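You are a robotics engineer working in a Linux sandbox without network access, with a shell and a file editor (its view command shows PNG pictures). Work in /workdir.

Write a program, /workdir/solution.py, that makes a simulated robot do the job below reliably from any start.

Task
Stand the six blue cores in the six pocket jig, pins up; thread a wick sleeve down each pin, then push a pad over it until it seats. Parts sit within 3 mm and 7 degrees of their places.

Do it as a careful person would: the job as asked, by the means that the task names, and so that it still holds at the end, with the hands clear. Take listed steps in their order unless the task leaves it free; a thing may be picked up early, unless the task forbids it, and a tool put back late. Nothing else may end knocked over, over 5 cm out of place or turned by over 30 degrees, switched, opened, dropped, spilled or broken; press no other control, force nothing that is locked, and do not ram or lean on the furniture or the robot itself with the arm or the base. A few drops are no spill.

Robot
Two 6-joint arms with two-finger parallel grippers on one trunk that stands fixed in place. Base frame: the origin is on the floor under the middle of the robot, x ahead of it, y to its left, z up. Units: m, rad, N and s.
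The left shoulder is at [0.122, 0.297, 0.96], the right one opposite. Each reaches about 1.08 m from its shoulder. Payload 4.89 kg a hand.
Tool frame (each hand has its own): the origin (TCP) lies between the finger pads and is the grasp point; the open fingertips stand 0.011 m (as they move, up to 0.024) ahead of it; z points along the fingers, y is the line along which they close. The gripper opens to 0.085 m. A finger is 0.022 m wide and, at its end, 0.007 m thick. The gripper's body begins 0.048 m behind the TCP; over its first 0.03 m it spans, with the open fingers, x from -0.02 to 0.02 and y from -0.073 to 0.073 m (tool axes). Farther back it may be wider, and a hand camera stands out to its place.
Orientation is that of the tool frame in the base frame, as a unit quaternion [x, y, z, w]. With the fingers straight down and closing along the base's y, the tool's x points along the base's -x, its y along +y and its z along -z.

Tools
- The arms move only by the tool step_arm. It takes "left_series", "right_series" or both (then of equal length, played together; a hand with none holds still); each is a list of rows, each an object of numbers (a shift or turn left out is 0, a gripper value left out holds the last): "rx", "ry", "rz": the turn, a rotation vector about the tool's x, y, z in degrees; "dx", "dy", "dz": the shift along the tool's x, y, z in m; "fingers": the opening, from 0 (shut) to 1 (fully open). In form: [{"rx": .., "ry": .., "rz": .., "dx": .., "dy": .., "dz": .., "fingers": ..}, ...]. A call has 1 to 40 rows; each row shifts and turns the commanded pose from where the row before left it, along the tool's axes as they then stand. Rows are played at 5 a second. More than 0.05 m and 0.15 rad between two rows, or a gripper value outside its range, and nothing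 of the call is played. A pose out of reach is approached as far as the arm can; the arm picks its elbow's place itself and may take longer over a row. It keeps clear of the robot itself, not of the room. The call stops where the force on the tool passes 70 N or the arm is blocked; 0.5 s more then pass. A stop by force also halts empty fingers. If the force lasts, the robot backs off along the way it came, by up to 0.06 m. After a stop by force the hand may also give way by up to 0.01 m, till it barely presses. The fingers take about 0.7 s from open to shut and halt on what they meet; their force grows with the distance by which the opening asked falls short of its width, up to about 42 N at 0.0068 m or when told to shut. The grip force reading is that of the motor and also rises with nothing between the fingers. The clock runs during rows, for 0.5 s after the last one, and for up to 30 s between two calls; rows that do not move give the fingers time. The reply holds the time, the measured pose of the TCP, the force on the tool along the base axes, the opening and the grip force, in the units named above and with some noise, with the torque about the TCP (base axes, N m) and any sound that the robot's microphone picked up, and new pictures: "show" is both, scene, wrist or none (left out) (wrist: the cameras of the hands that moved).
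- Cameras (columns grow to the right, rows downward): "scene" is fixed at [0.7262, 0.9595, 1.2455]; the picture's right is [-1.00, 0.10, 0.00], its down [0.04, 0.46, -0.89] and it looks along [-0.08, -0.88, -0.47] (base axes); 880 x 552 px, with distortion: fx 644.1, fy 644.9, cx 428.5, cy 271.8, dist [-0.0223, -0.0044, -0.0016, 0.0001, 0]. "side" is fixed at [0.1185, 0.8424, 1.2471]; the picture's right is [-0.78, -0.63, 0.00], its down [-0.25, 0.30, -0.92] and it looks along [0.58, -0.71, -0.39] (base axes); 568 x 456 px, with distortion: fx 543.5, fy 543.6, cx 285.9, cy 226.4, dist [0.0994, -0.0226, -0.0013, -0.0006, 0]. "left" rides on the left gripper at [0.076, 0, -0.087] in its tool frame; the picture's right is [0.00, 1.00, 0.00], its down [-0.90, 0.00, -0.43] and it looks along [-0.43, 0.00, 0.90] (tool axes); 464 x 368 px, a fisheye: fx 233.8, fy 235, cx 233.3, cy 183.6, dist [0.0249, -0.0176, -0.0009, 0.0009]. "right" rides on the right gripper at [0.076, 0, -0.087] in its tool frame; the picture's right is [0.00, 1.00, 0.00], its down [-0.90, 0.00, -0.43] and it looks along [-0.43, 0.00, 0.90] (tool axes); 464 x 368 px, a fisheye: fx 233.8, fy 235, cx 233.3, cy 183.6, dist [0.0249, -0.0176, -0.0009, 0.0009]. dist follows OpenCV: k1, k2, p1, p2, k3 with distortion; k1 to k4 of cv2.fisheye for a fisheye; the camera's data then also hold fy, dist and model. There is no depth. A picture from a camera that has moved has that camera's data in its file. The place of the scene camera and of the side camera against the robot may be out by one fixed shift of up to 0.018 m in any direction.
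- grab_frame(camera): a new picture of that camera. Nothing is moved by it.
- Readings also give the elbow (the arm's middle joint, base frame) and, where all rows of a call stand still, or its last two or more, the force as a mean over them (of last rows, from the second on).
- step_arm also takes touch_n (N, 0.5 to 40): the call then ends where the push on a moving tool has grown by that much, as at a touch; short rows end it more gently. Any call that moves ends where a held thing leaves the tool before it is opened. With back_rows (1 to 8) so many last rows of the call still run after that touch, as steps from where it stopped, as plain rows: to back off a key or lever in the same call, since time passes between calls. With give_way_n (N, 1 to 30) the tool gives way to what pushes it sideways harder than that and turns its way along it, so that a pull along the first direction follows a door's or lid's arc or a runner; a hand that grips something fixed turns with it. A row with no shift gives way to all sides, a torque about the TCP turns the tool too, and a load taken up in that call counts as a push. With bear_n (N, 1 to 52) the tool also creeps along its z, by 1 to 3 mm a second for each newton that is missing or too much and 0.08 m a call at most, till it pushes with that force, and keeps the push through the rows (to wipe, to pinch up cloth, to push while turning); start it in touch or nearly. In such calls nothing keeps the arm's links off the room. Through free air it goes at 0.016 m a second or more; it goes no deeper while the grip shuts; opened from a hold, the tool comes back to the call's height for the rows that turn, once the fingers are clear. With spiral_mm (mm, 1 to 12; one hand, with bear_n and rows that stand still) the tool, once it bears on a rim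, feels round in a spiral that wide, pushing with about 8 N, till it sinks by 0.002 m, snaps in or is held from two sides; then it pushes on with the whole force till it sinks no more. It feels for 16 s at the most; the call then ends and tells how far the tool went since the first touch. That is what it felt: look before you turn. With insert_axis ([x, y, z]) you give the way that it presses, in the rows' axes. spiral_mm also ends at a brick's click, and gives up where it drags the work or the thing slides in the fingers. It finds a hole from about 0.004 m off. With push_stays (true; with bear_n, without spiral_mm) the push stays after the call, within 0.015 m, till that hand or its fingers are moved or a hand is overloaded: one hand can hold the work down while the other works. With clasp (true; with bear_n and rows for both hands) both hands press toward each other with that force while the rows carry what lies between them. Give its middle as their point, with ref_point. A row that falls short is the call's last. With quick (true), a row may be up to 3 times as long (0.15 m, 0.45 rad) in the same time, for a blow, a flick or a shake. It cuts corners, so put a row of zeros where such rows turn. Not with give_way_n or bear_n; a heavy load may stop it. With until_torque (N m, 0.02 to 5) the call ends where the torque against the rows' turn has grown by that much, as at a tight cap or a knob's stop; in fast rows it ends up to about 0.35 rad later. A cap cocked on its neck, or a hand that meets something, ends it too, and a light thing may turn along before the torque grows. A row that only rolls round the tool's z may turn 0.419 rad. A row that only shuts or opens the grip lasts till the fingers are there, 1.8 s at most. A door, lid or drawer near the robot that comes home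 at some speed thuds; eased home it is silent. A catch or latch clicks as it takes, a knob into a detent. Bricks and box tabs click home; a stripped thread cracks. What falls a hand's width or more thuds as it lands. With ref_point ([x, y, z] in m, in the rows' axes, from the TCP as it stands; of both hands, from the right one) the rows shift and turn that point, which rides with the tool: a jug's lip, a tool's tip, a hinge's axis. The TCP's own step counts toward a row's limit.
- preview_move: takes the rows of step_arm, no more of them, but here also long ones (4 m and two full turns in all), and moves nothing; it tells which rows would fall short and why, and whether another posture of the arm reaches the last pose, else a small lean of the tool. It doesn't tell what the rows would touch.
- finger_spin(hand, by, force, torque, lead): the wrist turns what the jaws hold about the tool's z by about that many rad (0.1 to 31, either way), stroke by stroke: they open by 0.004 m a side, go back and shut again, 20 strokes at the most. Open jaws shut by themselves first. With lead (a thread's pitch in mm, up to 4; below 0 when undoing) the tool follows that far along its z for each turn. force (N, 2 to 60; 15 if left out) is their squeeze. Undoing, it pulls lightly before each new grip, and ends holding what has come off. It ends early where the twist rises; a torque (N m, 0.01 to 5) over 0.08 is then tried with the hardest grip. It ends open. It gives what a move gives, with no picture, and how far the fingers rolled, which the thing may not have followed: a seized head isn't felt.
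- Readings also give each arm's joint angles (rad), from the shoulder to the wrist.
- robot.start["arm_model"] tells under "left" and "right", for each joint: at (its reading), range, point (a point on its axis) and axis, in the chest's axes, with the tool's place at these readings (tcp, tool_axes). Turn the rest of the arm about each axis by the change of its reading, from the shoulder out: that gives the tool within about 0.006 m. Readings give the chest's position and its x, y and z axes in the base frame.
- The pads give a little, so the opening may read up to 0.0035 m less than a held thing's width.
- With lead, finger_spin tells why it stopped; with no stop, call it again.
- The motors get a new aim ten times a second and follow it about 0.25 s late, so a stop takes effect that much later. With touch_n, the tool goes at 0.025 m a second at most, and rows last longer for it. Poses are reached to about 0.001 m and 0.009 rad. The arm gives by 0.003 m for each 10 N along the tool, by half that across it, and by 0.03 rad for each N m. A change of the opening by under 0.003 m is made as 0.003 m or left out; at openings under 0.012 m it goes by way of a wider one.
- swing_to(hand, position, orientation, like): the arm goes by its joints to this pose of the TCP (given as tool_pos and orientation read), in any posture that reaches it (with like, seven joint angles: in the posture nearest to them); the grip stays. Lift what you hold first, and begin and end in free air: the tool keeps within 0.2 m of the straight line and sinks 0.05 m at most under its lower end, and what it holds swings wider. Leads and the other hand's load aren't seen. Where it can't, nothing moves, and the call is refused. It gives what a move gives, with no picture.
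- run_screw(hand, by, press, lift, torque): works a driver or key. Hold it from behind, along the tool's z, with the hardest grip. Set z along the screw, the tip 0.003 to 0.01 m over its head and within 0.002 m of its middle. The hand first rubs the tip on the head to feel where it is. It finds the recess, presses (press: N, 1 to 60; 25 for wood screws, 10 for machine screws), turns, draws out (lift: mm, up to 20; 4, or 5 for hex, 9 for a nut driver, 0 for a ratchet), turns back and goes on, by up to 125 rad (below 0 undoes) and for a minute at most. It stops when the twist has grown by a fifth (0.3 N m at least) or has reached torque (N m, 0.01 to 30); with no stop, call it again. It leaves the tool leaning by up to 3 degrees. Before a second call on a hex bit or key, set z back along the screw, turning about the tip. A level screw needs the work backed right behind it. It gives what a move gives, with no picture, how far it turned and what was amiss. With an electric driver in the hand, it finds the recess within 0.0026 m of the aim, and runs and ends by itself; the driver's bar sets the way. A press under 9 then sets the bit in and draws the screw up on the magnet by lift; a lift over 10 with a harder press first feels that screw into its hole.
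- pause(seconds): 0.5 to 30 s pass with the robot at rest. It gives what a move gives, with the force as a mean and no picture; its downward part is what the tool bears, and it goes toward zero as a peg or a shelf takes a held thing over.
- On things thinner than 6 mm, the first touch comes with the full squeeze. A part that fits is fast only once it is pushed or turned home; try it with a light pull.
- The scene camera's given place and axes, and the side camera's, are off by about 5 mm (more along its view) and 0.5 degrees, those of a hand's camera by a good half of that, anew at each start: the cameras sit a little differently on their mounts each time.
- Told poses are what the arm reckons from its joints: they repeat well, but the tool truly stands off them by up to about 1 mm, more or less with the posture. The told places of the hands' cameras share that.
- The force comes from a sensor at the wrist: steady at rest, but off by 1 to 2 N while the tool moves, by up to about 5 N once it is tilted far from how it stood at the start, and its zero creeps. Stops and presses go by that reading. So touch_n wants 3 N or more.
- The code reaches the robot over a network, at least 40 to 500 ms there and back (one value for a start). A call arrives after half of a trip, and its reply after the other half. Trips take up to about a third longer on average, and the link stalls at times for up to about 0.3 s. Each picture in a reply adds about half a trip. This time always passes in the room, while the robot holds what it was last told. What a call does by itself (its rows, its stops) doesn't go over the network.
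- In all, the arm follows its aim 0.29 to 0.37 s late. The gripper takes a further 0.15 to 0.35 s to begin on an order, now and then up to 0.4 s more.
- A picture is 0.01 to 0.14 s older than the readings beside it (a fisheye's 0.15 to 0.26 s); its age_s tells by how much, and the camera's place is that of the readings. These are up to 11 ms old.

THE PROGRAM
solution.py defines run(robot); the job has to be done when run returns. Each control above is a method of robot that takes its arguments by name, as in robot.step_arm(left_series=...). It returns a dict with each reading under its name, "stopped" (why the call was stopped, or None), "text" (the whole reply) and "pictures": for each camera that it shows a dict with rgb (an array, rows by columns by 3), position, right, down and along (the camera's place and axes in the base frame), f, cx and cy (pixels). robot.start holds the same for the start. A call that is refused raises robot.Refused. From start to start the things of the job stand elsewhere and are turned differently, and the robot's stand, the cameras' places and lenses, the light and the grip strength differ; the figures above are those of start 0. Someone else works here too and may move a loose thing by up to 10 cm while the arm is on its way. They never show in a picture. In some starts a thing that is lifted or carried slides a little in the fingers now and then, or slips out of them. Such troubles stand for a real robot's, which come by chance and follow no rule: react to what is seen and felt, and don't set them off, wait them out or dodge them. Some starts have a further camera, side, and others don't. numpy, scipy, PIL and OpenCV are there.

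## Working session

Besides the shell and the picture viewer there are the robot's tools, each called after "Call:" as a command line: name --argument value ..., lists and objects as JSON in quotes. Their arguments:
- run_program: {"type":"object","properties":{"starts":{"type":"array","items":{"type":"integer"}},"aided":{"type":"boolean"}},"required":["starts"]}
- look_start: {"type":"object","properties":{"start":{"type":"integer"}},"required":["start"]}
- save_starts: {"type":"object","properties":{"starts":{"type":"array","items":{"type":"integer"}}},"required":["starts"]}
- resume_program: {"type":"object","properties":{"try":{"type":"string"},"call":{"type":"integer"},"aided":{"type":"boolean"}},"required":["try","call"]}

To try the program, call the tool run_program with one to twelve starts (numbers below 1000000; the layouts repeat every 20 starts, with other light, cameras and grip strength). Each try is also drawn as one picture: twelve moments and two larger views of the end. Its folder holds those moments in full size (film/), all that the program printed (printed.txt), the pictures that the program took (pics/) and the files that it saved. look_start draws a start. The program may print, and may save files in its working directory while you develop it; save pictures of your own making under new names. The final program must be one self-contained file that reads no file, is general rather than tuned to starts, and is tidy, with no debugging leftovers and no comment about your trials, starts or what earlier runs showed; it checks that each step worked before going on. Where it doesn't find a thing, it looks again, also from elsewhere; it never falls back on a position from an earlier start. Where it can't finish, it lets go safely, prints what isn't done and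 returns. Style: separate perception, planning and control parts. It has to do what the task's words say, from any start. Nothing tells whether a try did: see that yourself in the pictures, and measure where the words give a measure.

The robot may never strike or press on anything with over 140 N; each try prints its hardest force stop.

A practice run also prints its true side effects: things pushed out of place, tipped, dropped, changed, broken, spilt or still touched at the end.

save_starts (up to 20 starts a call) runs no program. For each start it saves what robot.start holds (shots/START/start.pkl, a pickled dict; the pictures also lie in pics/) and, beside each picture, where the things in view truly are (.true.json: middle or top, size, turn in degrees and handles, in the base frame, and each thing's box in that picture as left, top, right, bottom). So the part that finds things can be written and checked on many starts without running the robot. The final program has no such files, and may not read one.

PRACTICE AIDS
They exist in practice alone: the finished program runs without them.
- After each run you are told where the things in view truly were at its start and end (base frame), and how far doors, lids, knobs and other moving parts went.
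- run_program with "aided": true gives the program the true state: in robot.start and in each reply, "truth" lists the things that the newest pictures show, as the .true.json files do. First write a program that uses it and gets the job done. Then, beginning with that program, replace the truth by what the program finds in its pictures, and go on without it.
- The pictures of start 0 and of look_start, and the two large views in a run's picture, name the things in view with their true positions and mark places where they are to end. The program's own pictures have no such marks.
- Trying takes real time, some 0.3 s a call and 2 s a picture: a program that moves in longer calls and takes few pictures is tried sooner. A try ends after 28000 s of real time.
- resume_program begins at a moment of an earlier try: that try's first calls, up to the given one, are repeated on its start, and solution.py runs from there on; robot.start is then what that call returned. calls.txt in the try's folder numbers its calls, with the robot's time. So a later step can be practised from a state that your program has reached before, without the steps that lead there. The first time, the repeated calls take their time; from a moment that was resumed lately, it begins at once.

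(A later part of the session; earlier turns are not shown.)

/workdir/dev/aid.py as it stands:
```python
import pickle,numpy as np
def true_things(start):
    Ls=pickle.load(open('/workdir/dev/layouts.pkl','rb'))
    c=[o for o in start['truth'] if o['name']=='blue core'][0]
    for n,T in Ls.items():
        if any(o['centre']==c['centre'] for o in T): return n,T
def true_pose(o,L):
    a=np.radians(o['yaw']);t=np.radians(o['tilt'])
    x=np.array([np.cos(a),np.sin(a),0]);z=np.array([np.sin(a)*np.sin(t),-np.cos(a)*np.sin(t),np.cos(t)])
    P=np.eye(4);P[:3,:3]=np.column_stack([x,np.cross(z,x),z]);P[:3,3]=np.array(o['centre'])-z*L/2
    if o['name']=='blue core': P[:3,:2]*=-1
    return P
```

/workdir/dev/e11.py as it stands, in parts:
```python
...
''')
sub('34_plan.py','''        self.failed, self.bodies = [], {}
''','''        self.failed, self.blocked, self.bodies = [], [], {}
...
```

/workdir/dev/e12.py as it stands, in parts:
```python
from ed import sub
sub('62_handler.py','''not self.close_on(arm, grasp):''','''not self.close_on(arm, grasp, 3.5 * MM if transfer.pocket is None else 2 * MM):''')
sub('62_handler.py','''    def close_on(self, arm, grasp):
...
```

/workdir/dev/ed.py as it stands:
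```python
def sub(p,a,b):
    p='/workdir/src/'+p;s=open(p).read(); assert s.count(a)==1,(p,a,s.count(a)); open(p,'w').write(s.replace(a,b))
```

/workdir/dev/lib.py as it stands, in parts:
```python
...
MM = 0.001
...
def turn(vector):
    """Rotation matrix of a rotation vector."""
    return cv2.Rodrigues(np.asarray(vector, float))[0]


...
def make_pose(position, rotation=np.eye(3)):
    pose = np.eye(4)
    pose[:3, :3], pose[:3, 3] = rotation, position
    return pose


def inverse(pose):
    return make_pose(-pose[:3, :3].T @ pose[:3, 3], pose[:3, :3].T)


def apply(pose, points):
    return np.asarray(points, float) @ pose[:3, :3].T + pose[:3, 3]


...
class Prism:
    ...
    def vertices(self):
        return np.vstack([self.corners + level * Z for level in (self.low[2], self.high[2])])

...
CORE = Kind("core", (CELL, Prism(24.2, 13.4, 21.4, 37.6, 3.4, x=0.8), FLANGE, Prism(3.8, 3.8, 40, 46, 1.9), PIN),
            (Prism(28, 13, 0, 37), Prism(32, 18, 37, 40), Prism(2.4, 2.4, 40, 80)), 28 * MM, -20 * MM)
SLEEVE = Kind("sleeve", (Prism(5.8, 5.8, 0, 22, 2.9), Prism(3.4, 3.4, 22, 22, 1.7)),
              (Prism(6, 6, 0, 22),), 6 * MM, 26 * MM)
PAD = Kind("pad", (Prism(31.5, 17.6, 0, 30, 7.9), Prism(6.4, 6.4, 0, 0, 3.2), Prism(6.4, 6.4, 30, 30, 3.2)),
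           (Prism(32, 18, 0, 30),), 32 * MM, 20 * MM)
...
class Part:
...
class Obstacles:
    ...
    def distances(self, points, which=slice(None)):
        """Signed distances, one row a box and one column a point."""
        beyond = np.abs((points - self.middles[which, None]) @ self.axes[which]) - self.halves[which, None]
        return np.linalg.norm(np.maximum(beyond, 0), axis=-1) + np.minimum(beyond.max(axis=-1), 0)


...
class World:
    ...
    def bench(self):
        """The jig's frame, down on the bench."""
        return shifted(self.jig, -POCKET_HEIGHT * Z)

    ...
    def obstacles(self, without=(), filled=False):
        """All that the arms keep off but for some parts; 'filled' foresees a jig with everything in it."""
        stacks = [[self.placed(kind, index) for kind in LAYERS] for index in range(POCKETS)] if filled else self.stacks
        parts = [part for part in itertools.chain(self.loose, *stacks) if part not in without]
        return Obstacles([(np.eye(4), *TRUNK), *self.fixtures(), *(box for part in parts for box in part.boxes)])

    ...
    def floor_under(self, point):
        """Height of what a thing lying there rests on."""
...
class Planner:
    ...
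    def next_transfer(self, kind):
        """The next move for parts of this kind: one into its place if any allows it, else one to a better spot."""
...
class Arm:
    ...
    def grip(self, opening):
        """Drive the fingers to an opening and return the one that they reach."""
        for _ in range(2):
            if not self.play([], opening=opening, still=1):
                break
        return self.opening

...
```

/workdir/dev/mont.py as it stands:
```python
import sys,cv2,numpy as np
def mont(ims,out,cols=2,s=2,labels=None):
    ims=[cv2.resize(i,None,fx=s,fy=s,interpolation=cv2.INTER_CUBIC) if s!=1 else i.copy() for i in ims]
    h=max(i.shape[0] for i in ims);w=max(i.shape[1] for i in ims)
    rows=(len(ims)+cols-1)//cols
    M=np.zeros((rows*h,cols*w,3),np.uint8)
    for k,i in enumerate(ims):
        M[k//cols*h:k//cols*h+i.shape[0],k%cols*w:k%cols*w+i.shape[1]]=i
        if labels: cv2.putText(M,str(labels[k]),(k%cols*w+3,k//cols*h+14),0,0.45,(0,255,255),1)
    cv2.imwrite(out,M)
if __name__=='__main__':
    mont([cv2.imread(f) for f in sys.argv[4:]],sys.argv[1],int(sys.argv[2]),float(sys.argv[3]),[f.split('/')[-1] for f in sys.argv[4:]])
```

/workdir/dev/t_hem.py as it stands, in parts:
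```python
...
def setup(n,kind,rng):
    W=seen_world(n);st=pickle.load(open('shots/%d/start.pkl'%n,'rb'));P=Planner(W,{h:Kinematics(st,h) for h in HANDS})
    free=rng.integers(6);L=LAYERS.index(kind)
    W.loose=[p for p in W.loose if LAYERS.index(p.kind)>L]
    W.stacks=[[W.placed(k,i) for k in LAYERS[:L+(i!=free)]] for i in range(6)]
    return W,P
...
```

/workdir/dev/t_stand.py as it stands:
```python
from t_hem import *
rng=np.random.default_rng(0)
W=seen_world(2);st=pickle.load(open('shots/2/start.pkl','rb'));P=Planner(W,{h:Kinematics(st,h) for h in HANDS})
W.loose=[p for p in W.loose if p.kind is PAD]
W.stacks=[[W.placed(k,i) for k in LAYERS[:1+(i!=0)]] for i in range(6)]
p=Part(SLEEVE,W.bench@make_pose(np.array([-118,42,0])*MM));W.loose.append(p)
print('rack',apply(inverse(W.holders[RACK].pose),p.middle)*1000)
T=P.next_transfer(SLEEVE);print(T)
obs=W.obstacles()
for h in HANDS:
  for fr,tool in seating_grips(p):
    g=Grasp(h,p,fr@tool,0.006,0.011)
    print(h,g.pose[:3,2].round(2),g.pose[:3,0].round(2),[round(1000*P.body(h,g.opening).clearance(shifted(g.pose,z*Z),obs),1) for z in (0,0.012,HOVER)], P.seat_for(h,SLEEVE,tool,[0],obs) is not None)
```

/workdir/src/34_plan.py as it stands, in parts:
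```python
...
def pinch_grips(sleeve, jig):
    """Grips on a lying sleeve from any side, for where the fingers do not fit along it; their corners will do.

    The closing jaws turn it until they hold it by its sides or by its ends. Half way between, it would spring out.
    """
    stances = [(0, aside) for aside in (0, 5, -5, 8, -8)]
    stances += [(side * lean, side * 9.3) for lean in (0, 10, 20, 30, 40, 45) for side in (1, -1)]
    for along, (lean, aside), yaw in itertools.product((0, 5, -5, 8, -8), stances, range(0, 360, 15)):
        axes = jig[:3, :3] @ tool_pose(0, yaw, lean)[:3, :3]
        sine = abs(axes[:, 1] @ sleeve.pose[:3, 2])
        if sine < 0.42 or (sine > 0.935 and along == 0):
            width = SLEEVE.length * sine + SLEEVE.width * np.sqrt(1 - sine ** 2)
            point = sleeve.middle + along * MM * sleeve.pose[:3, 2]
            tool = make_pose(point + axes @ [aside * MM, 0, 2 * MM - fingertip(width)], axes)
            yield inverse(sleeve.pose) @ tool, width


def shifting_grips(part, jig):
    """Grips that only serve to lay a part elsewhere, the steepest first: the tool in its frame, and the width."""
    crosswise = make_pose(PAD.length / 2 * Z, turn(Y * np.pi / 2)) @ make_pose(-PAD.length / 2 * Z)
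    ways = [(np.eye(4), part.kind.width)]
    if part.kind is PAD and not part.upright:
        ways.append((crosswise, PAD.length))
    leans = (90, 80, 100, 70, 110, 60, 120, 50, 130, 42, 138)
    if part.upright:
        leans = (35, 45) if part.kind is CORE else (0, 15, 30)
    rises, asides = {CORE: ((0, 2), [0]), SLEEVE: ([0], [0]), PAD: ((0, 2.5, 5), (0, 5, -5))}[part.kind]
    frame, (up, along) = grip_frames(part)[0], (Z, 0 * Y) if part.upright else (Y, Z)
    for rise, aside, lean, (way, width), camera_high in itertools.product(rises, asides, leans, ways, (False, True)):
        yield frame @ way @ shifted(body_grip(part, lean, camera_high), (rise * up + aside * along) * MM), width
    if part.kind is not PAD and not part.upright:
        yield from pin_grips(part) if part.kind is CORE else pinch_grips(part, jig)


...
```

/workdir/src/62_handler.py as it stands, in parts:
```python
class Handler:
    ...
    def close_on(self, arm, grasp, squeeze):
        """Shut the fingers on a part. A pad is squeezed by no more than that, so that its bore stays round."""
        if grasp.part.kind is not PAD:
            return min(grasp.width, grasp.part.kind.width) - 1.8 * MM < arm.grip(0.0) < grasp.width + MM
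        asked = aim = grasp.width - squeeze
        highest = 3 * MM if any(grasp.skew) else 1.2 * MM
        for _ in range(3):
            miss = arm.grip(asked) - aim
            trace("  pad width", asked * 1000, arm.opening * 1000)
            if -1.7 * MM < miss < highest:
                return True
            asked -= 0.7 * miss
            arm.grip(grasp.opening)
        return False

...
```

```bash
cd /workdir/dev; cat > /tmp/e1.py <<'E'
from ed import sub
sub('34_plan.py','''    The closing jaws turn it until they hold it by its sides or by its ends. Half way between, it would spring out.
    """
    stances = [(0, aside) for aside in (0, 5, -5, 8, -8)]
    stances += [(side * lean, side * 9.3) for lean in (0, 10, 20, 30, 40, 45) for side in (1, -1)]
''','''    The closing jaws turn it until they hold it by its sides or by its ends. Grips that turn it far come last.
    """
    square, diagonal = [], []
    stances = [(0, aside) for aside in (0, 5, -5, 8, -8)]
    stances += [(side * lean, side * 9.3) for lean in (0, 10, 20, 30, 40, 45) for side in (1, -1)]
''')
sub('34_plan.py','''        if sine < 0.42 or (sine > 0.935 and along == 0):
''','''        if sine < 0.935 or along == 0:
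''')
sub('34_plan.py','''            yield inverse(sleeve.pose) @ tool, width
''','''            (diagonal if 0.42 < sine < 0.935 else square).append((inverse(sleeve.pose) @ tool, width))
    return square + diagonal
''')
sub('34_plan.py','''    rises, asides = {CORE: ((0, 2), [0]), SLEEVE: ([0], [0]), PAD: ((0, 2.5, 5), (0, 5, -5))}[part.kind]
''','''    rises = {CORE: (0, 2), SLEEVE: (0, 5) if part.upright else [0], PAD: (0, 2.5, 5)}[part.kind]
    asides = (0, 5, -5) if part.kind is PAD else [0]
''')
sub('62_handler.py','''        """Shut the fingers on a part. A pad is squeezed by no more than that, so that its bore stays round."""
''','''        """Shut the fingers on a part and return whether they hold it.

        A sleeve that lies across them is turned a little at a time, or it would spring out.
        A pad is squeezed by no more than 'squeeze', so that its bore stays round.
        """
        if grasp.part.kind is SLEEVE:
            for opening in np.arange(grasp.width - 2.5 * MM, 9 * MM, -3.2 * MM):
                arm.grip(opening)
''')
E
PYTHONPATH=. python3 /tmp/e1.py; python3 build.py exp_job.py; cd ..; python3 dev/t_stand.py | head -1 | cut -c1-200; (timeout 560 python3 dev/t_hem2.py s near 80 > /tmp/h1.txt 2>&1 &) ; timeout 560 python3 dev/t_hem2.py s cab 30; sleep 5; cat /tmp/h1.txt
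```

```text
rack [-26.18 -27.27  11.  ]
2 none at [ -32. -180.    3.] axis 18 jigx 0.74
4 none at [  -1. -194.    3.] axis 163 jigx 0.79
9 none at [ -29. -189.    3.] axis 150 jigx 0.89
12 none at [ 178. -204.    3.] axis 4 jigx 0.74
0 none at [   8. -195.    3.] axis 117 jigx 0.84
1 none at [  -9. -185.    3.] axis 152 jigx 0.79
9 none at [  19. -199.    3.] axis 40 jigx 0.89
['s', 'cab', '30'] {'w24': 3, 'w20': 4, 'none': 7, 'w24o': 4, 'w16o': 1, 'w20o': 4, 'w16': 3, 'direct': 2, 'w8o': 2} max time 8
6 none at [-69. -62.   3.] axis 38 jigx 0.89
7 none at [-101.  -43.    3.] axis 22 jigx 0.84
```

```bash
cd /workdir; python3 dev/t_stand.py 2>&1| sed -n 2p | cut -c1-100; sleep 60; cat /tmp/h1.txt
```

```text
Transfer(grasp=Grasp(hand='right', part=Part(kind=Kind(name='sleeve', looks=(<lib.Prism object at 0x
6 none at [-69. -62.   3.] axis 38 jigx 0.89
7 none at [-101.  -43.    3.] axis 22 jigx 0.84
```

```bash
cd /workdir; cat > dev/t_stand2.py <<'E'
from t_hem import *
rng=np.random.default_rng(1);ways={};tm=0
for k in range(60):
    n=k%20;W,P=setup(n,SLEEVE,rng);obs=W.obstacles()
    while True:
        spot=apply(W.bench,[(rng.integers(6)-2.5)*0.048+rng.normal()*0.035,rng.normal()*0.045,0]);fl=W.floor_under(spot)
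        if fl>W.bench[2,3]+0.02: continue
        p=Part(SLEEVE,make_pose([*spot[:2],fl],turn(Z*rng.uniform(0,6.28))))
        pts=apply(p.pose,np.vstack([np.linspace(*s.vertices.reshape(2,-1,3),5).reshape(-1,3) for s in SLEEVE.looks]))
        if obs.distances(pts).min()>-0.0002: break
    W.loose.append(p);t0=time.time();T=P.next_transfer(SLEEVE);tm=max(tm,time.time()-t0)
    key='none' if T is None else 'direct' if T.pocket is not None else 'shift';ways[key]=ways.get(key,0)+1
    if T is None: print(n,(apply(inverse(W.bench),p.middle)*1000).round(),flush=True)
print(ways,tm)
E
timeout 500 python3 dev/t_stand2.py; cat /tmp/h1.txt; pgrep -fa t_hem2
```

```text
0 [-56. -24.  17.]
5 [48. -3. 17.]
13 [116. -20.  17.]
19 [96.  6. 17.]
2 [-101.  -23.   17.]
6 [-147.   -0.   17.]
11 [-69. -70.  11.]
3 [-150.    3.   17.]
6 [  7. -41.  11.]
12 [ 66. -22.  17.]
15 [-76. -63.  11.]
16 [-152.  -17.   17.]
18 [-103.  -60.   11.]
{'none': 13, 'direct': 44, 'shift': 3} 0.2831692695617676
6 none at [-69. -62.   3.] axis 38 jigx 0.89
7 none at [-101.  -43.    3.] axis 22 jigx 0.84
14262 timeout 560 python3 dev/t_hem2.py s near 80
```

```bash
cd /workdir; for i in $(seq 50); do pgrep -f t_hem2 >/dev/null || break; sleep 6; done; cat /tmp/h1.txt; uptime; ps aux --sort=-%cpu | head -4 | cut -c1-200
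```

```text
6 none at [-69. -62.   3.] axis 38 jigx 0.89
7 none at [-101.  -43.    3.] axis 22 jigx 0.84
['s', 'near', '80'] {'w24': 26, 'direct': 19, 'w20': 21, 'w8': 3, 'w12': 5, 'w16': 4, 'none': 2} max time 9
 11:20:55 up 18:22,  0 users,  load average: 1.06, 0.82, 0.40
USER       PID %CPU %MEM    VSZ   RSS TTY      STAT START   TIME COMMAND
root         1  0.4  0.3  67276 14788 ?        S<Ll Dec27   5:21 /process_api --firecracker-init --addr 0.0.0.0:2024 --max-ws-buffer-size 32768 --block-local-connections --log-vsock-port 5002 --contro
root      1846  0.4  0.0      0     0 ?        I    Dec27   5:04 [kdamond.0]
```

```bash
cd /workdir; cat runs/02[3-69]_start*/printed.txt | grep Setback | sed 's/[0-9]//g; s/left\|right/X/' | sort | uniq -c | sort -rn; cd dev; python3 final.py /workdir/solution.py; cd ..; md5sum solution.py; wc solution.py; cp solution.py old/solution_C.py; cp -r src old/src_039; timeout 400 python3 dev/t_plan.py 0 3 7 | tail -12
```

```text
     22 Setback: no sleeve is within reach.
     17 Setback: the fingers did not get a good hold of a sleeve.
     10 Setback: a sleeve has slipped out of the X hand.
      8 Setback: a pad is not where it was seen.
      7 Setback: a pad has slipped out of the X hand.
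      4 Setback: the sleeve is missing from pocket .
      4 Setback: a core is not where it was seen.
      3 Setback: the pad is missing from pocket .
      3 Setback: a pad seems to have moved.
      1 Setback: the fingers did not get a good hold of a pad.
      1 Setback: no pad is within reach.
      1 Setback: a core seems to have moved.
      1 Setback: a core has slipped out of the X hand.
defined once only: []
lines 2148 long 0 120
ca99c21bd956a6826e3a1a6b1106344f  solution.py
  2148  13392 106417 solution.py
0 0.84 early[-196.   13.]:('r', 32, array([0., 0., 0.]), array([ 0., -0., -1.]), np.float64(5.0), array([-290.,   70.])) | lU[11  7]-149:45 l0:45 lU[11  7]-149:45h! l1:45 lU[11  7]-149:45 l2:45 lU[11  7]-149:45h l3:45 lU[11  7]-149:45! l4:35 lU[11  7]-119:45h! l5:35 | l5:0 l4:0 l0:0 l3:0 l1:0 l2:0 | r4:45h r3:45h r2:45h r1:45h r0:45h rS:90 l5:45  8s
3 0.79 early[ 26. -91.]:('l', 30, array([0., 0., 0.]), array([-0.04, -0.  , -1.  ]), np.float64(5.0), array([-110.,   90.])) early[-400.  -24.]:('r', 30, array([0., 0., 0.]), array([ 0.44,  0.25, -0.87]), np.float64(5.0), array([-390.,   50.])) early[-469.   -0.]:('r', 30, array([0., 0., 0.]), array([ 0.11, -0.01, -0.99]), np.float64(5.0), array([-450.,  130.])) | lU[15  9]-149:45! l0:45 lU[15  9]-180:45h! l1:45 lU[15  9]-149:45 l2:45 lU[15  9]-180:45h l3:45 lU[15  9]-149:45! l4:45 lU[15  9]-180:45h!! l5:45 | l0:0 l1:0 l5:0 l2:0 l4:0 l3:0 | l2:45h r5:45h r4:50h r3:45h r1:45h r0:45h  9s
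7 0.84 | lU[13  7]-119:45 l0:45 lU[13  7]-149:45! l1:45 lU[13  7]-119:45 l2:45 lU[13  7]-119:45h l3:45 lU[13  7]-149:45! l4:35 lU[13  7]-149:45h! l5:35 | l5:0 l4:0 r0:0 l1:0 l2:0 r3:10 | r5:45 r4:50h l0:45h r3:45h r2:45h r1:40!!  7s
```

Call:
run_program --starts '[702,703,704,705,706,707,708,709,710,711]'

```text
start 702: the program ran to its end; ended at 1382 s after 382 calls; force stops 0; side effects: none; picture: runs/039_start702/film.png
truly, at the start (base frame, m): blue core middle [0.612, 0.421, 0.773], turned 100.0 degrees; long wick sleeve middle [0.66, 0.05, 0.776], turned -85.0 degrees; blue core middle [0.617, 0.365, 0.773], turned 96.0 degrees; long wick sleeve middle [0.664, 0.016, 0.776], turned -85.0 degrees; blue core middle [0.623, 0.309, 0.773], turned 89.0 degrees; long wick sleeve middle [0.667, -0.018, 0.776], turned -85.0 degrees; blue core middle [0.706, 0.43, 0.773], turned -86.0 degrees; long wick sleeve middle [0.67, -0.052, 0.776], turned -85.0 degrees; blue core middle [0.712, 0.374, 0.773], turned -91.0 degrees; long wick sleeve middle [0.673, -0.086, 0.776], turned -85.0 degrees; blue core middle [0.717, 0.318, 0.773], turned -82.0 degrees; long wick sleeve middle [0.676, -0.12, 0.776], turned -85.0 degrees; bored pad middle [0.672, -0.381, 0.769], turned -167.0 degrees; bored pad middle [0.623, 0.188, 0.769], turned 167.0 degrees; bored pad middle [0.591, 0.131, 0.769], turned 52.0 degrees; bored pad middle [0.679, 0.192, 0.769], turned -48.0 degrees
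truly, at the end (base frame, m): blue core middle [0.74, 0.132, 0.806], turned -90.0 degrees; long wick sleeve middle [0.74, 0.18, 0.823], turned -81.0 degrees; blue core middle [0.74, 0.036, 0.806], turned -89.0 degrees; long wick sleeve middle [0.74, 0.133, 0.823], turned -86.0 degrees; blue core middle [0.74, -0.06, 0.806], turned -90.0 degrees; blue core middle [0.74, 0.084, 0.806], turned -90.0 degrees; blue core middle [0.74, -0.012, 0.806], turned -90.0 degrees; blue core middle [0.74, 0.18, 0.806], turned -90.0 degrees; bored pad middle [0.74, 0.132, 0.822], turned -91.0 degrees; bored pad middle [0.74, 0.084, 0.822], turned 87.0 degrees; bored pad middle [0.74, 0.036, 0.822], turned -90.0 degrees; bored pad middle [0.74, -0.012, 0.822], turned 89.0 degrees; bored pad middle [0.74, -0.06, 0.822], turned 88.0 degrees; bored pad middle [0.74, 0.18, 0.822], turned 90.0 degrees; shallow core tray middle [0.664, 0.369, 0.767], turned -85.0 degrees
truly, parts that move: middle third parts cabinet drawer slides from 0 (shut) to 125 (open) mm: 0 at the start, 0 to 0 on the way, 0 at the end; top third parts cabinet drawer slides from 0 (shut) to 125 (open) mm: 0 at the start, 0 to 0 on the way, 0 at the end; belt stop key slides from 0 (shut) to 5 (open) mm: -0 at the start, -0 to -0 on the way, -0 at the end; counter zero key slides from 0 (shut) to 5 (open) mm: -0 at the start, -0 to -0 on the way, -0 at the end; emergency stop slides from 0 (shut) to 9 (open) mm: -0 at the start, -0 to -0 on the way, -0 at the end
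All six cores stand in the jig, each with its sleeve and pad.

start 703: the program ran to its end; ended at 1565 s after 440 calls; force stops 0; side effects: none; picture: runs/039_start703/film.png
truly, at the start (base frame, m): blue core middle [0.72, 0.518, 0.773], turned 104.0 degrees; long wick sleeve middle [0.653, 0.245, 0.776], turned -100.0 degrees; blue core middle [0.73, 0.463, 0.773], turned 100.0 degrees; long wick sleeve middle [0.647, 0.212, 0.776], turned -100.0 degrees; blue core middle [0.739, 0.408, 0.773], turned 94.0 degrees; long wick sleeve middle [0.641, 0.178, 0.776], turned -100.0 degrees; blue core middle [0.814, 0.534, 0.773], turned -82.0 degrees; long wick sleeve middle [0.636, 0.145, 0.776], turned -100.0 degrees; blue core middle [0.823, 0.479, 0.773], turned -87.0 degrees; long wick sleeve middle [0.63, 0.111, 0.776], turned -100.0 degrees; blue core middle [0.833, 0.424, 0.773], turned -78.0 degrees; long wick sleeve middle [0.624, 0.078, 0.776], turned -100.0 degrees; bored pad middle [0.651, -0.028, 0.769], turned 19.0 degrees; bored pad middle [0.717, -0.057, 0.769], turned 109.0 degrees; bored pad middle [0.812, -0.24, 0.769], turned -150.0 degrees; bored pad middle [0.877, 0.187, 0.769], turned -5.0 degrees
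truly, at the end (base frame, m): blue core middle [0.79, 0.231, 0.806], turned -90.0 degrees; long wick sleeve middle [0.791, 0.135, 0.823], turned -114.0 degrees; blue core middle [0.79, 0.135, 0.806], turned -90.0 degrees; long wick sleeve middle [0.79, 0.088, 0.823], turned -113.0 degrees; blue core middle [0.79, 0.04, 0.806], turned -90.0 degrees; long wick sleeve middle [0.79, 0.04, 0.823], turned -103.0 degrees; blue core middle [0.79, 0.279, 0.806], turned -89.0 degrees; long wick sleeve middle [0.79, 0.279, 0.823], turned -103.0 degrees; blue core middle [0.79, 0.184, 0.806], turned -90.0 degrees; long wick sleeve middle [0.79, 0.231, 0.823], turned -107.0 degrees; blue core middle [0.79, 0.088, 0.806], turned -90.0 degrees; long wick sleeve middle [0.79, 0.183, 0.823], turned -111.0 degrees; bored pad middle [0.79, 0.231, 0.822], turned 89.0 degrees; bored pad middle [0.79, 0.279, 0.822], turned -91.0 degrees; bored pad middle [0.79, 0.135, 0.822], turned 90.0 degrees; bored pad middle [0.79, 0.04, 0.822], turned -90.0 degrees
Setback: the fingers did not get a good hold of a pad.
Setback: a pad is not where it was seen.
All six cores stand in the jig, each with its sleeve and pad.

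start 704: the program ran to its end; ended at 1259 s after 378 calls; force stops 0; side effects: none; picture: runs/039_start704/film.png
truly, at the start (base frame, m): blue core middle [0.712, 0.428, 0.773], turned 84.0 degrees; long wick sleeve middle [0.694, 0.148, 0.776], turned -92.0 degrees; blue core middle [0.701, 0.372, 0.773], turned 80.0 degrees; long wick sleeve middle [0.693, 0.114, 0.776], turned -92.0 degrees; blue core middle [0.691, 0.317, 0.773], turned 73.0 degrees; long wick sleeve middle [0.692, 0.08, 0.776], turned -92.0 degrees; blue core middle [0.805, 0.41, 0.773], turned -102.0 degrees; long wick sleeve middle [0.691, 0.046, 0.776], turned -92.0 degrees; blue core middle [0.794, 0.355, 0.773], turned -107.0 degrees; long wick sleeve middle [0.689, 0.012, 0.776], turned -92.0 degrees; blue core middle [0.784, 0.3, 0.773], turned -98.0 degrees; long wick sleeve middle [0.688, -0.022, 0.776], turned -92.0 degrees; bored pad middle [0.688, -0.225, 0.769], turned 35.0 degrees; bored pad middle [0.654, -0.102, 0.769], turned -148.0 degrees; bored pad middle [0.628, 0.005, 0.769], turned 117.0 degrees; bored pad middle [0.625, 0.096, 0.769], turned 22.0 degrees
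truly, at the end (base frame, m): blue core middle [0.79, 0.18, 0.806], turned -90.0 degrees; long wick sleeve middle [0.791, 0.036, 0.823], turned -96.0 degrees; blue core middle [0.79, 0.084, 0.806], turned -90.0 degrees; long wick sleeve middle [0.79, -0.012, 0.823], turned -93.0 degrees; blue core middle [0.79, -0.012, 0.806], turned -90.0 degrees; blue core middle [0.79, 0.131, 0.806], turned -90.0 degrees; long wick sleeve middle [0.79, 0.179, 0.823], turned -95.0 degrees; blue core middle [0.79, 0.036, 0.806], turned -90.0 degrees; long wick sleeve middle [0.79, 0.084, 0.823], turned -96.0 degrees; blue core middle [0.79, -0.061, 0.806], turned -90.0 degrees; long wick sleeve middle [0.79, 0.132, 0.823], turned -89.0 degrees; bored pad middle [0.79, 0.084, 0.822], turned 89.0 degrees; bored pad middle [0.79, 0.131, 0.822], turned 88.0 degrees; bored pad middle [0.79, 0.18, 0.822], turned -91.0 degrees; bored pad middle [0.79, -0.061, 0.822], turned -90.0 degrees; bored pad middle [0.79, -0.012, 0.822], turned 91.0 degrees
All six cores stand in the jig, each with its sleeve and pad.

start 705: the program ran to its end; ended at 1436 s after 410 calls; force stops 0; side effects: none; picture: runs/039_start705/film.png
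truly, at the start (base frame, m): blue core middle [0.744, 0.408, 0.773], turned 97.0 degrees; long wick sleeve middle [0.691, 0.122, 0.776], turned -101.0 degrees; blue core middle [0.746, 0.352, 0.773], turned 92.0 degrees; long wick sleeve middle [0.685, 0.089, 0.776], turned -101.0 degrees; blue core middle [0.748, 0.296, 0.773], turned 86.0 degrees; long wick sleeve middle [0.679, 0.056, 0.776], turned -101.0 degrees; blue core middle [0.838, 0.411, 0.773], turned -89.0 degrees; long wick sleeve middle [0.672, 0.022, 0.776], turned -101.0 degrees; blue core middle [0.841, 0.355, 0.773], turned -94.0 degrees; long wick sleeve middle [0.666, -0.011, 0.776], turned -101.0 degrees; blue core middle [0.843, 0.3, 0.773], turned -86.0 degrees; long wick sleeve middle [0.66, -0.045, 0.776], turned -101.0 degrees; bored pad middle [0.642, -0.282, 0.769], turned -46.0 degrees; bored pad middle [0.589, -0.199, 0.769], turned -103.0 degrees; bored pad middle [0.787, -0.383, 0.769], turned -115.0 degrees; bored pad middle [0.719, -0.261, 0.769], turned -85.0 degrees
truly, at the end (base frame, m): blue core middle [0.79, 0.084, 0.806], turned -90.0 degrees; long wick sleeve middle [0.79, -0.012, 0.823], turned -108.0 degrees; blue core middle [0.79, -0.012, 0.806], turned -90.0 degrees; blue core middle [0.79, -0.061, 0.806], turned -90.0 degrees; blue core middle [0.79, 0.131, 0.806], turned -90.0 degrees; long wick sleeve middle [0.79, 0.132, 0.823], turned -102.0 degrees; blue core middle [0.79, 0.036, 0.806], turned -90.0 degrees; long wick sleeve middle [0.79, 0.084, 0.823], turned -114.0 degrees; blue core middle [0.79, 0.179, 0.806], turned -90.0 degrees; long wick sleeve middle [0.79, 0.036, 0.823], turned -109.0 degrees; bored pad middle [0.79, 0.036, 0.822], turned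 -87.0 degrees; bored pad middle [0.79, 0.131, 0.822], turned 90.0 degrees; bored pad middle [0.79, -0.012, 0.822], turned 88.0 degrees; bored pad middle [0.79, 0.084, 0.822], turned 91.0 degrees; bored pad middle [0.79, -0.061, 0.822], turned 89.0 degrees; bored pad middle [0.79, 0.179, 0.822], turned 90.0 degrees
Setback: a core is not where it was seen.
Setback: the fingers did not get a good hold of a pad.
All six cores stand in the jig, each with its sleeve and pad.

start 706: the program ran to its end; ended at 1865 s after 514 calls; force stops 0; side effects: none; picture: runs/039_start706/film.png
truly, at the start (base frame, m): blue core middle [0.871, 0.412, 0.773], turned 90.0 degrees; long wick sleeve middle [0.775, 0.145, 0.776], turned -90.0 degrees; blue core middle [0.867, 0.357, 0.773], turned 86.0 degrees; long wick sleeve middle [0.775, 0.111, 0.776], turned -90.0 degrees; blue core middle [0.863, 0.301, 0.773], turned 79.0 degrees; long wick sleeve middle [0.775, 0.077, 0.776], turned -90.0 degrees; blue core middle [0.966, 0.405, 0.773], turned -96.0 degrees; long wick sleeve middle [0.775, 0.043, 0.776], turned -90.0 degrees; blue core middle [0.962, 0.35, 0.773], turned -101.0 degrees; long wick sleeve middle [0.775, 0.009, 0.776], turned -90.0 degrees; blue core middle [0.957, 0.294, 0.773], turned -92.0 degrees; long wick sleeve middle [0.775, -0.025, 0.776], turned -90.0 degrees; bored pad middle [0.834, 0.076, 0.769], turned -136.0 degrees; bored pad middle [0.716, 0.112, 0.769], turned -93.0 degrees; bored pad middle [0.87, -0.345, 0.769], turned -131.0 degrees; bored pad middle [0.704, -0.092, 0.769], turned 159.0 degrees
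truly, at the end (base frame, m): blue core middle [0.89, 0.179, 0.806], turned -90.0 degrees; blue core middle [0.89, 0.132, 0.806], turned -90.0 degrees; blue core middle [0.89, 0.084, 0.806], turned -90.0 degrees; blue core middle [0.89, 0.035, 0.806], turned -90.0 degrees; blue core middle [0.89, -0.012, 0.806], turned -90.0 degrees; blue core middle [0.89, -0.06, 0.806], turned -90.0 degrees; bored pad middle [0.89, -0.06, 0.822], turned 90.0 degrees; bored pad middle [0.89, -0.012, 0.822], turned 90.0 degrees; bored pad middle [0.89, 0.084, 0.822], turned 89.0 degrees; bored pad middle [0.89, 0.132, 0.822], turned -90.0 degrees; bored pad middle [0.89, 0.179, 0.822], turned -89.0 degrees; bored pad middle [0.89, 0.035, 0.822], turned -87.0 degrees; top drawer tower drawer middle [0.2, 0.787, 0.729], slid to 0.0 (shut 0.0, open 0.304)
truly, parts that move: top drawer tower drawer slides from 0 (shut) to 304 (open) mm: 0 at the start, 0 to 0 on the way, 0 at the end
Setback: a sleeve has slipped out of the left hand.
Setback: a sleeve has slipped out of the left hand.
Setback: a sleeve has slipped out of the left hand.
All six cores stand in the jig, each with its sleeve and pad.

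start 707: the program ran to its end; ended at 1455 s after 415 calls; force stops 0; side effects: none; picture: runs/039_start707/film.png
truly, at the start (base frame, m): blue core middle [0.743, 0.377, 0.773], turned 112.0 degrees; long wick sleeve middle [0.725, 0.145, 0.776], turned -90.0 degrees; blue core middle [0.76, 0.323, 0.773], turned 108.0 degrees; long wick sleeve middle [0.725, 0.111, 0.776], turned -90.0 degrees; blue core middle [0.777, 0.27, 0.773], turned 101.0 degrees; long wick sleeve middle [0.725, 0.077, 0.776], turned -90.0 degrees; blue core middle [0.834, 0.405, 0.773], turned -74.0 degrees; long wick sleeve middle [0.725, 0.043, 0.776], turned -90.0 degrees; blue core middle [0.85, 0.351, 0.773], turned -79.0 degrees; long wick sleeve middle [0.725, 0.009, 0.776], turned -90.0 degrees; blue core middle [0.867, 0.298, 0.773], turned -71.0 degrees; long wick sleeve middle [0.725, -0.025, 0.776], turned -90.0 degrees; bored pad middle [0.794, 0.031, 0.772], turned 80.0 degrees; bored pad middle [0.776, -0.188, 0.769], turned -3.0 degrees; bored pad middle [0.805, -0.361, 0.769], turned -66.0 degrees; bored pad middle [0.667, 0.034, 0.769], turned 68.0 degrees
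truly, at the end (base frame, m): blue core middle [0.84, 0.131, 0.806], turned -90.0 degrees; long wick sleeve middle [0.84, 0.084, 0.823], turned -87.0 degrees; blue core middle [0.84, 0.035, 0.806], turned -90.0 degrees; long wick sleeve middle [0.84, 0.035, 0.823], turned -87.0 degrees; blue core middle [0.84, -0.06, 0.806], turned -90.0 degrees; long wick sleeve middle [0.84, -0.012, 0.823], turned -89.0 degrees; blue core middle [0.84, 0.179, 0.806], turned -90.0 degrees; long wick sleeve middle [0.84, 0.179, 0.823], turned -94.0 degrees; blue core middle [0.84, 0.084, 0.806], turned -90.0 degrees; long wick sleeve middle [0.841, -0.061, 0.823], turned -83.0 degrees; blue core middle [0.84, -0.012, 0.806], turned -90.0 degrees; long wick sleeve middle [0.84, 0.131, 0.823], turned -107.0 degrees; bored pad middle [0.84, 0.179, 0.822], turned -90.0 degrees; bored pad middle [0.84, 0.084, 0.822], turned -91.0 degrees; bored pad middle [0.84, 0.035, 0.822], turned 91.0 degrees; bored pad middle [0.84, -0.06, 0.822], turned -88.0 degrees
Setback: a pad seems to have moved.
Setback: a pad is not where it was seen.
Setback: the pad is missing from pocket 2.
All six cores stand in the jig, each with its sleeve and pad.

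start 708: the program ran to its end; ended at 1204 s after 387 calls; force stops 0; side effects: none; picture: runs/039_start708/film.png
truly, at the start (base frame, m): blue core middle [0.663, 0.424, 0.773], turned 94.0 degrees; blue core middle [0.663, 0.368, 0.773], turned 90.0 degrees; blue core middle [0.662, 0.312, 0.773], turned 83.0 degrees; blue core middle [0.758, 0.423, 0.773], turned -92.0 degrees; blue core middle [0.757, 0.367, 0.773], turned -97.0 degrees; blue core middle [0.757, 0.311, 0.773], turned -88.0 degrees; bored pad middle [0.615, -0.164, 0.769], turned -167.0 degrees; bored pad middle [0.613, -0.293, 0.769], turned -6.0 degrees; bored pad middle [0.533, 0.092, 0.769], turned 163.0 degrees; bored pad middle [0.726, -0.119, 0.769], turned 16.0 degrees; bored pad middle [0.525, -0.217, 0.769], turned -116.0 degrees; bored pad middle [0.534, 0.035, 0.769], turned 119.0 degrees; wick holder middle [0.598, 0.025, 0.766], turned -93.0 degrees; sample stand middle [0.695, -0.204, 0.806], turned -90.0 degrees; belt start key middle [0.79, -0.272, 0.825], slid to -0.0 (shut 0.0, open 0.005); shallow core tray middle [0.71, 0.367, 0.767], turned -91.0 degrees
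truly, at the end (base frame, m): blue core middle [0.69, 0.132, 0.806], turned -90.0 degrees; long wick sleeve middle [0.69, -0.012, 0.823], turned -97.0 degrees; blue core middle [0.69, 0.036, 0.806], turned -90.0 degrees; blue core middle [0.69, -0.061, 0.806], turned -90.0 degrees; long wick sleeve middle [0.69, 0.179, 0.823], turned -94.0 degrees; blue core middle [0.69, 0.18, 0.806], turned -90.0 degrees; blue core middle [0.69, 0.084, 0.806], turned -90.0 degrees; long wick sleeve middle [0.69, 0.084, 0.823], turned -97.0 degrees; blue core middle [0.69, -0.012, 0.806], turned -90.0 degrees; long wick sleeve middle [0.69, 0.036, 0.823], turned -97.0 degrees; bored pad middle [0.69, 0.18, 0.822], turned 90.0 degrees; bored pad middle [0.69, -0.012, 0.822], turned 89.0 degrees; bored pad middle [0.69, -0.061, 0.822], turned 92.0 degrees; bored pad middle [0.69, 0.084, 0.822], turned 91.0 degrees; bored pad middle [0.69, 0.036, 0.822], turned -89.0 degrees; bored pad middle [0.69, 0.132, 0.822], turned -90.0 degrees
truly, parts that move: belt start key slides from 0 (shut) to 5 (open) mm: -0 at the start, -0 to -0 on the way, -0 at the end; emergency stop slides from 0 (shut) to 9 (open) mm: -0 at the start, -0 to -0 on the way, -0 at the end; top left parts cabinet drawer slides from 0 (shut) to 125 (open) mm: 0 at the start, 0 to 0 on the way, 0 at the end; tester power switch turns from 0 (shut) to 90 (open) degrees: 90 at the start, 90 to 90 on the way, 90 at the end; middle second parts cabinet drawer slides from 0 (shut) to 125 (open) mm: 0 at the start, 0 to 0 on the way, 0 at the end; middle left parts cabinet drawer slides from 0 (shut) to 125 (open) mm: 0 at the start, 0 to 0 on the way, 0 at the end; bottom second parts cabinet drawer slides from 0 (shut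) to 125 (open) mm: 0 at the start, 0 to 0 on the way, 0 at the end; bottom left parts cabinet drawer slides from 0 (shut) to 125 (open) mm: 0 at the start, 0 to 0 on the way, 0 at the end
All six cores stand in the jig, each with its sleeve and pad.

start 709: the program ran to its end; ended at 1514 s after 430 calls; force stops 0; side effects: none; picture: runs/039_start709/film.png
truly, at the start (base frame, m): blue core middle [0.813, 0.47, 0.773], turned 103.0 degrees; long wick sleeve middle [0.776, 0.253, 0.776], turned -108.0 degrees; blue core middle [0.822, 0.415, 0.773], turned 99.0 degrees; long wick sleeve middle [0.765, 0.221, 0.776], turned -108.0 degrees; blue core middle [0.83, 0.36, 0.773], turned 92.0 degrees; long wick sleeve middle [0.755, 0.188, 0.776], turned -108.0 degrees; blue core middle [0.907, 0.485, 0.773], turned -83.0 degrees; long wick sleeve middle [0.745, 0.156, 0.776], turned -108.0 degrees; blue core middle [0.915, 0.429, 0.773], turned -88.0 degrees; long wick sleeve middle [0.735, 0.123, 0.776], turned -108.0 degrees; blue core middle [0.924, 0.374, 0.773], turned -79.0 degrees; long wick sleeve middle [0.724, 0.091, 0.776], turned -108.0 degrees; bored pad middle [0.705, -0.115, 0.769], turned 50.0 degrees; bored pad middle [0.805, -0.14, 0.769], turned -100.0 degrees; bored pad middle [0.769, 0.005, 0.769], turned 83.0 degrees; bored pad middle [0.984, 0.146, 0.769], turned 118.0 degrees
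truly, at the end (base frame, m): blue core middle [0.89, 0.134, 0.806], turned -90.0 degrees; blue core middle [0.89, 0.085, 0.806], turned -90.0 degrees; blue core middle [0.89, -0.01, 0.806], turned -90.0 degrees; blue core middle [0.89, 0.229, 0.806], turned -90.0 degrees; blue core middle [0.89, 0.182, 0.806], turned -90.0 degrees; blue core middle [0.89, 0.037, 0.806], turned -90.0 degrees; bored pad middle [0.89, 0.037, 0.822], turned 90.0 degrees; bored pad middle [0.89, 0.085, 0.822], turned 90.0 degrees; bored pad middle [0.89, 0.182, 0.822], turned -91.0 degrees; bored pad middle [0.89, -0.01, 0.822], turned -89.0 degrees; bored pad middle [0.89, 0.229, 0.822], turned -91.0 degrees; bored pad middle [0.89, 0.134, 0.822], turned 90.0 degrees
Setback: a pad is not where it was seen.
All six cores stand in the jig, each with its sleeve and pad.

start 710: the program ran to its end; ended at 1481 s after 397 calls; force stops 0; side effects: none; picture: runs/039_start710/film.png
truly, at the start (base frame, m): blue core middle [0.775, 0.4, 0.773], turned 103.0 degrees; long wick sleeve middle [0.675, 0.145, 0.776], turned -90.0 degrees; blue core middle [0.783, 0.345, 0.773], turned 99.0 degrees; long wick sleeve middle [0.675, 0.111, 0.776], turned -90.0 degrees; blue core middle [0.792, 0.29, 0.773], turned 93.0 degrees; long wick sleeve middle [0.675, 0.077, 0.776], turned -90.0 degrees; blue core middle [0.868, 0.415, 0.773], turned -82.0 degrees; long wick sleeve middle [0.675, 0.043, 0.776], turned -90.0 degrees; blue core middle [0.877, 0.36, 0.773], turned -87.0 degrees; long wick sleeve middle [0.675, 0.009, 0.776], turned -90.0 degrees; blue core middle [0.886, 0.304, 0.773], turned -79.0 degrees; long wick sleeve middle [0.675, -0.025, 0.776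], turned -90.0 degrees; bored pad middle [0.674, -0.16, 0.769], turned 97.0 degrees; bored pad middle [0.731, 0.064, 0.769], turned -25.0 degrees; bored pad middle [0.678, -0.297, 0.769], turned -89.0 degrees; bored pad middle [0.617, 0.012, 0.769], turned 22.0 degrees
truly, at the end (base frame, m): blue core middle [0.79, 0.132, 0.806], turned -90.0 degrees; long wick sleeve middle [0.79, 0.132, 0.823], turned -89.0 degrees; blue core middle [0.79, 0.036, 0.806], turned -90.0 degrees; long wick sleeve middle [0.79, -0.013, 0.823], turned -97.0 degrees; blue core middle [0.79, -0.061, 0.806], turned -90.0 degrees; long wick sleeve middle [0.79, -0.061, 0.823], turned -88.0 degrees; blue core middle [0.79, 0.179, 0.806], turned -90.0 degrees; long wick sleeve middle [0.791, 0.179, 0.823], turned -91.0 degrees; blue core middle [0.79, 0.084, 0.806], turned -90.0 degrees; long wick sleeve middle [0.79, 0.084, 0.823], turned -89.0 degrees; blue core middle [0.79, -0.013, 0.806], turned -90.0 degrees; long wick sleeve middle [0.79, 0.036, 0.823], turned -102.0 degrees; bored pad middle [0.79, 0.084, 0.822], turned -90.0 degrees; bored pad middle [0.79, -0.061, 0.822], turned 90.0 degrees; bored pad middle [0.79, 0.036, 0.822], turned 89.0 degrees; bored pad middle [0.79, 0.179, 0.822], turned -91.0 degrees
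All six cores stand in the jig, each with its sleeve and pad.

start 711: the program ran to its end; ended at 1141 s after 362 calls; force stops 0; side effects: none; picture: runs/039_start711/film.png
truly, at the start (base frame, m): blue core middle [0.705, 0.42, 0.773], turned 72.0 degrees; long wick sleeve middle [0.604, 0.102, 0.776], turned -89.0 degrees; blue core middle [0.684, 0.368, 0.773], turned 68.0 degrees; long wick sleeve middle [0.604, 0.068, 0.776], turned -89.0 degrees; blue core middle [0.662, 0.316, 0.773], turned 61.0 degrees; long wick sleeve middle [0.605, 0.034, 0.776], turned -89.0 degrees; blue core middle [0.793, 0.384, 0.773], turned -114.0 degrees; long wick sleeve middle [0.605, 0.0, 0.776], turned -89.0 degrees; blue core middle [0.771, 0.332, 0.773], turned -119.0 degrees; long wick sleeve middle [0.605, -0.034, 0.776], turned -89.0 degrees; blue core middle [0.75, 0.28, 0.773], turned -110.0 degrees; long wick sleeve middle [0.606, -0.068, 0.776], turned -89.0 degrees; bored pad middle [0.589, -0.127, 0.769], turned -93.0 degrees; bored pad middle [0.577, -0.253, 0.769], turned -53.0 degrees; bored pad middle [0.616, -0.188, 0.769], turned 120.0 degrees; bored pad middle [0.832, 0.065, 0.769], turned -126.0 degrees
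truly, at the end (base frame, m): blue core middle [0.69, 0.18, 0.806], turned -90.0 degrees; blue core middle [0.69, 0.084, 0.806], turned -90.0 degrees; blue core middle [0.69, -0.012, 0.806], turned -90.0 degrees; blue core middle [0.69, 0.132, 0.806], turned -90.0 degrees; long wick sleeve middle [0.69, 0.132, 0.823], turned -88.0 degrees; blue core middle [0.69, 0.036, 0.806], turned -90.0 degrees; long wick sleeve middle [0.69, 0.084, 0.823], turned -91.0 degrees; blue core middle [0.69, -0.06, 0.806], turned -90.0 degrees; long wick sleeve middle [0.69, 0.036, 0.823], turned -94.0 degrees; bored pad middle [0.69, 0.132, 0.822], turned 88.0 degrees; bored pad middle [0.69, 0.036, 0.822], turned 90.0 degrees; bored pad middle [0.69, 0.084, 0.822], turned -90.0 degrees; bored pad middle [0.69, -0.06, 0.822], turned 90.0 degrees; bored pad middle [0.69, -0.012, 0.822], turned 90.0 degrees; bored pad middle [0.69, 0.18, 0.822], turned 88.0 degrees; emergency stop middle [0.783, -0.475, 0.843], slid to -0.0 (shut 0.0, open 0.009)
truly, parts that move: emergency stop slides from 0 (shut) to 9 (open) mm: -0 at the start, -0 to -0 on the way, -0 at the end
All six cores stand in the jig, each with its sleeve and pad.
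```

```bash
cd /workdir; cat dev/t_verify.py; python3 dev/t_verify.py /tmp/v1.png 039_start702:0.74:-0.06 039_start703:0.79:0.04 039_start704:0.79:-0.061 039_start705:0.79:-0.061 039_start706:0.89:-0.06; python3 dev/t_verify.py /tmp/v2.png 039_start707:0.84:-0.06 039_start708:0.69:-0.061 039_start709:0.89:-0.01 039_start710:0.79:-0.061 039_start711:0.69:-0.06
```

```text
"""crops of each pocket: last frontal picture with a bare sleeve is found by time order; top view at the end"""
import sys,glob,json,cv2,numpy as np,os
sys.path.insert(0,'/workdir/dev')
from mont import mont
def load(j):
    d=json.load(open(j)); return d
def proj(d,P):
    R=np.array([d['right'],d['down'],d['along']]).T
    l=(np.asarray(P)-d['position'])@R
    r=np.hypot(l[...,0],l[...,1])+1e-12; a=np.arctan2(r,l[...,2])
    s=a*np.polyval([*d['dist'][::-1],1.0],a**2)/r
    return l[...,:2]*s[...,None]*[d['f'],d['fy']]+[d['cx'],d['cy']]
def crop(j,d,P,half,size=110):
    im=cv2.imread(j[:-5]+'.png'); eye=np.array(d['position']); s=(P-eye)/np.linalg.norm(P-eye)
    right=np.cross(s,[0,0,1.]); right/=np.linalg.norm(right); down=np.cross(s,right)
    t=np.linspace(-half,half,size)
    px=proj(d,P+t[None,:,None]*right+t[:,None,None]*down).astype(np.float32)
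    return cv2.remap(im,px[...,0],px[...,1],cv2.INTER_CUBIC)
if __name__=='__main__':
    out=sys.argv[1]; rows=[];labels=[]
    for a in sys.argv[2:]:
        run,x,y0=a.split(':'); x=float(x);y0=float(y0)
        js=sorted(glob.glob(f'/workdir/runs/{run}/pics/*_left.json')+glob.glob(f'/workdir/runs/{run}/pics/*_right.json'),key=os.path.basename)
        ds=[load(j) for j in js]
        front=[];top=[]
        for k in range(6):
            P=np.array([x,y0+0.048*k,0.786])
            def aimed(d,T,lead):
                line=np.array(d['along'])-lead*np.array(d['down']); line/=np.linalg.norm(line)
                v=T-d['position']; return np.linalg.norm(np.cross(v,line))<0.005 and v@line>0
            f=[i for i,d in enumerate(ds) if aimed(d,P+[0,0,0.03],0.3)]
            t=[i for i,d in enumerate(ds) if aimed(d,P+[0,0,0.05],0.25)]
            s=[i for i in f if i<t[0]-2]
            # the frontal looks before the pad: core, then sleeve (the last one)
            i=s[-1]
            front.append((crop(js[i],ds[i],P+[0,0,0.03],0.035),os.path.basename(js[i])[:3]))
            top.append((crop(js[t[-1]],ds[t[-1]],P+[0,0,0.05],0.018),os.path.basename(js[t[-1]])[:3]))
        for n,(im,l) in enumerate(front+top):
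            rows.append(im); labels.append(run[-3:] if n==0 else '')
    mont(rows,out,12,1,labels)
```

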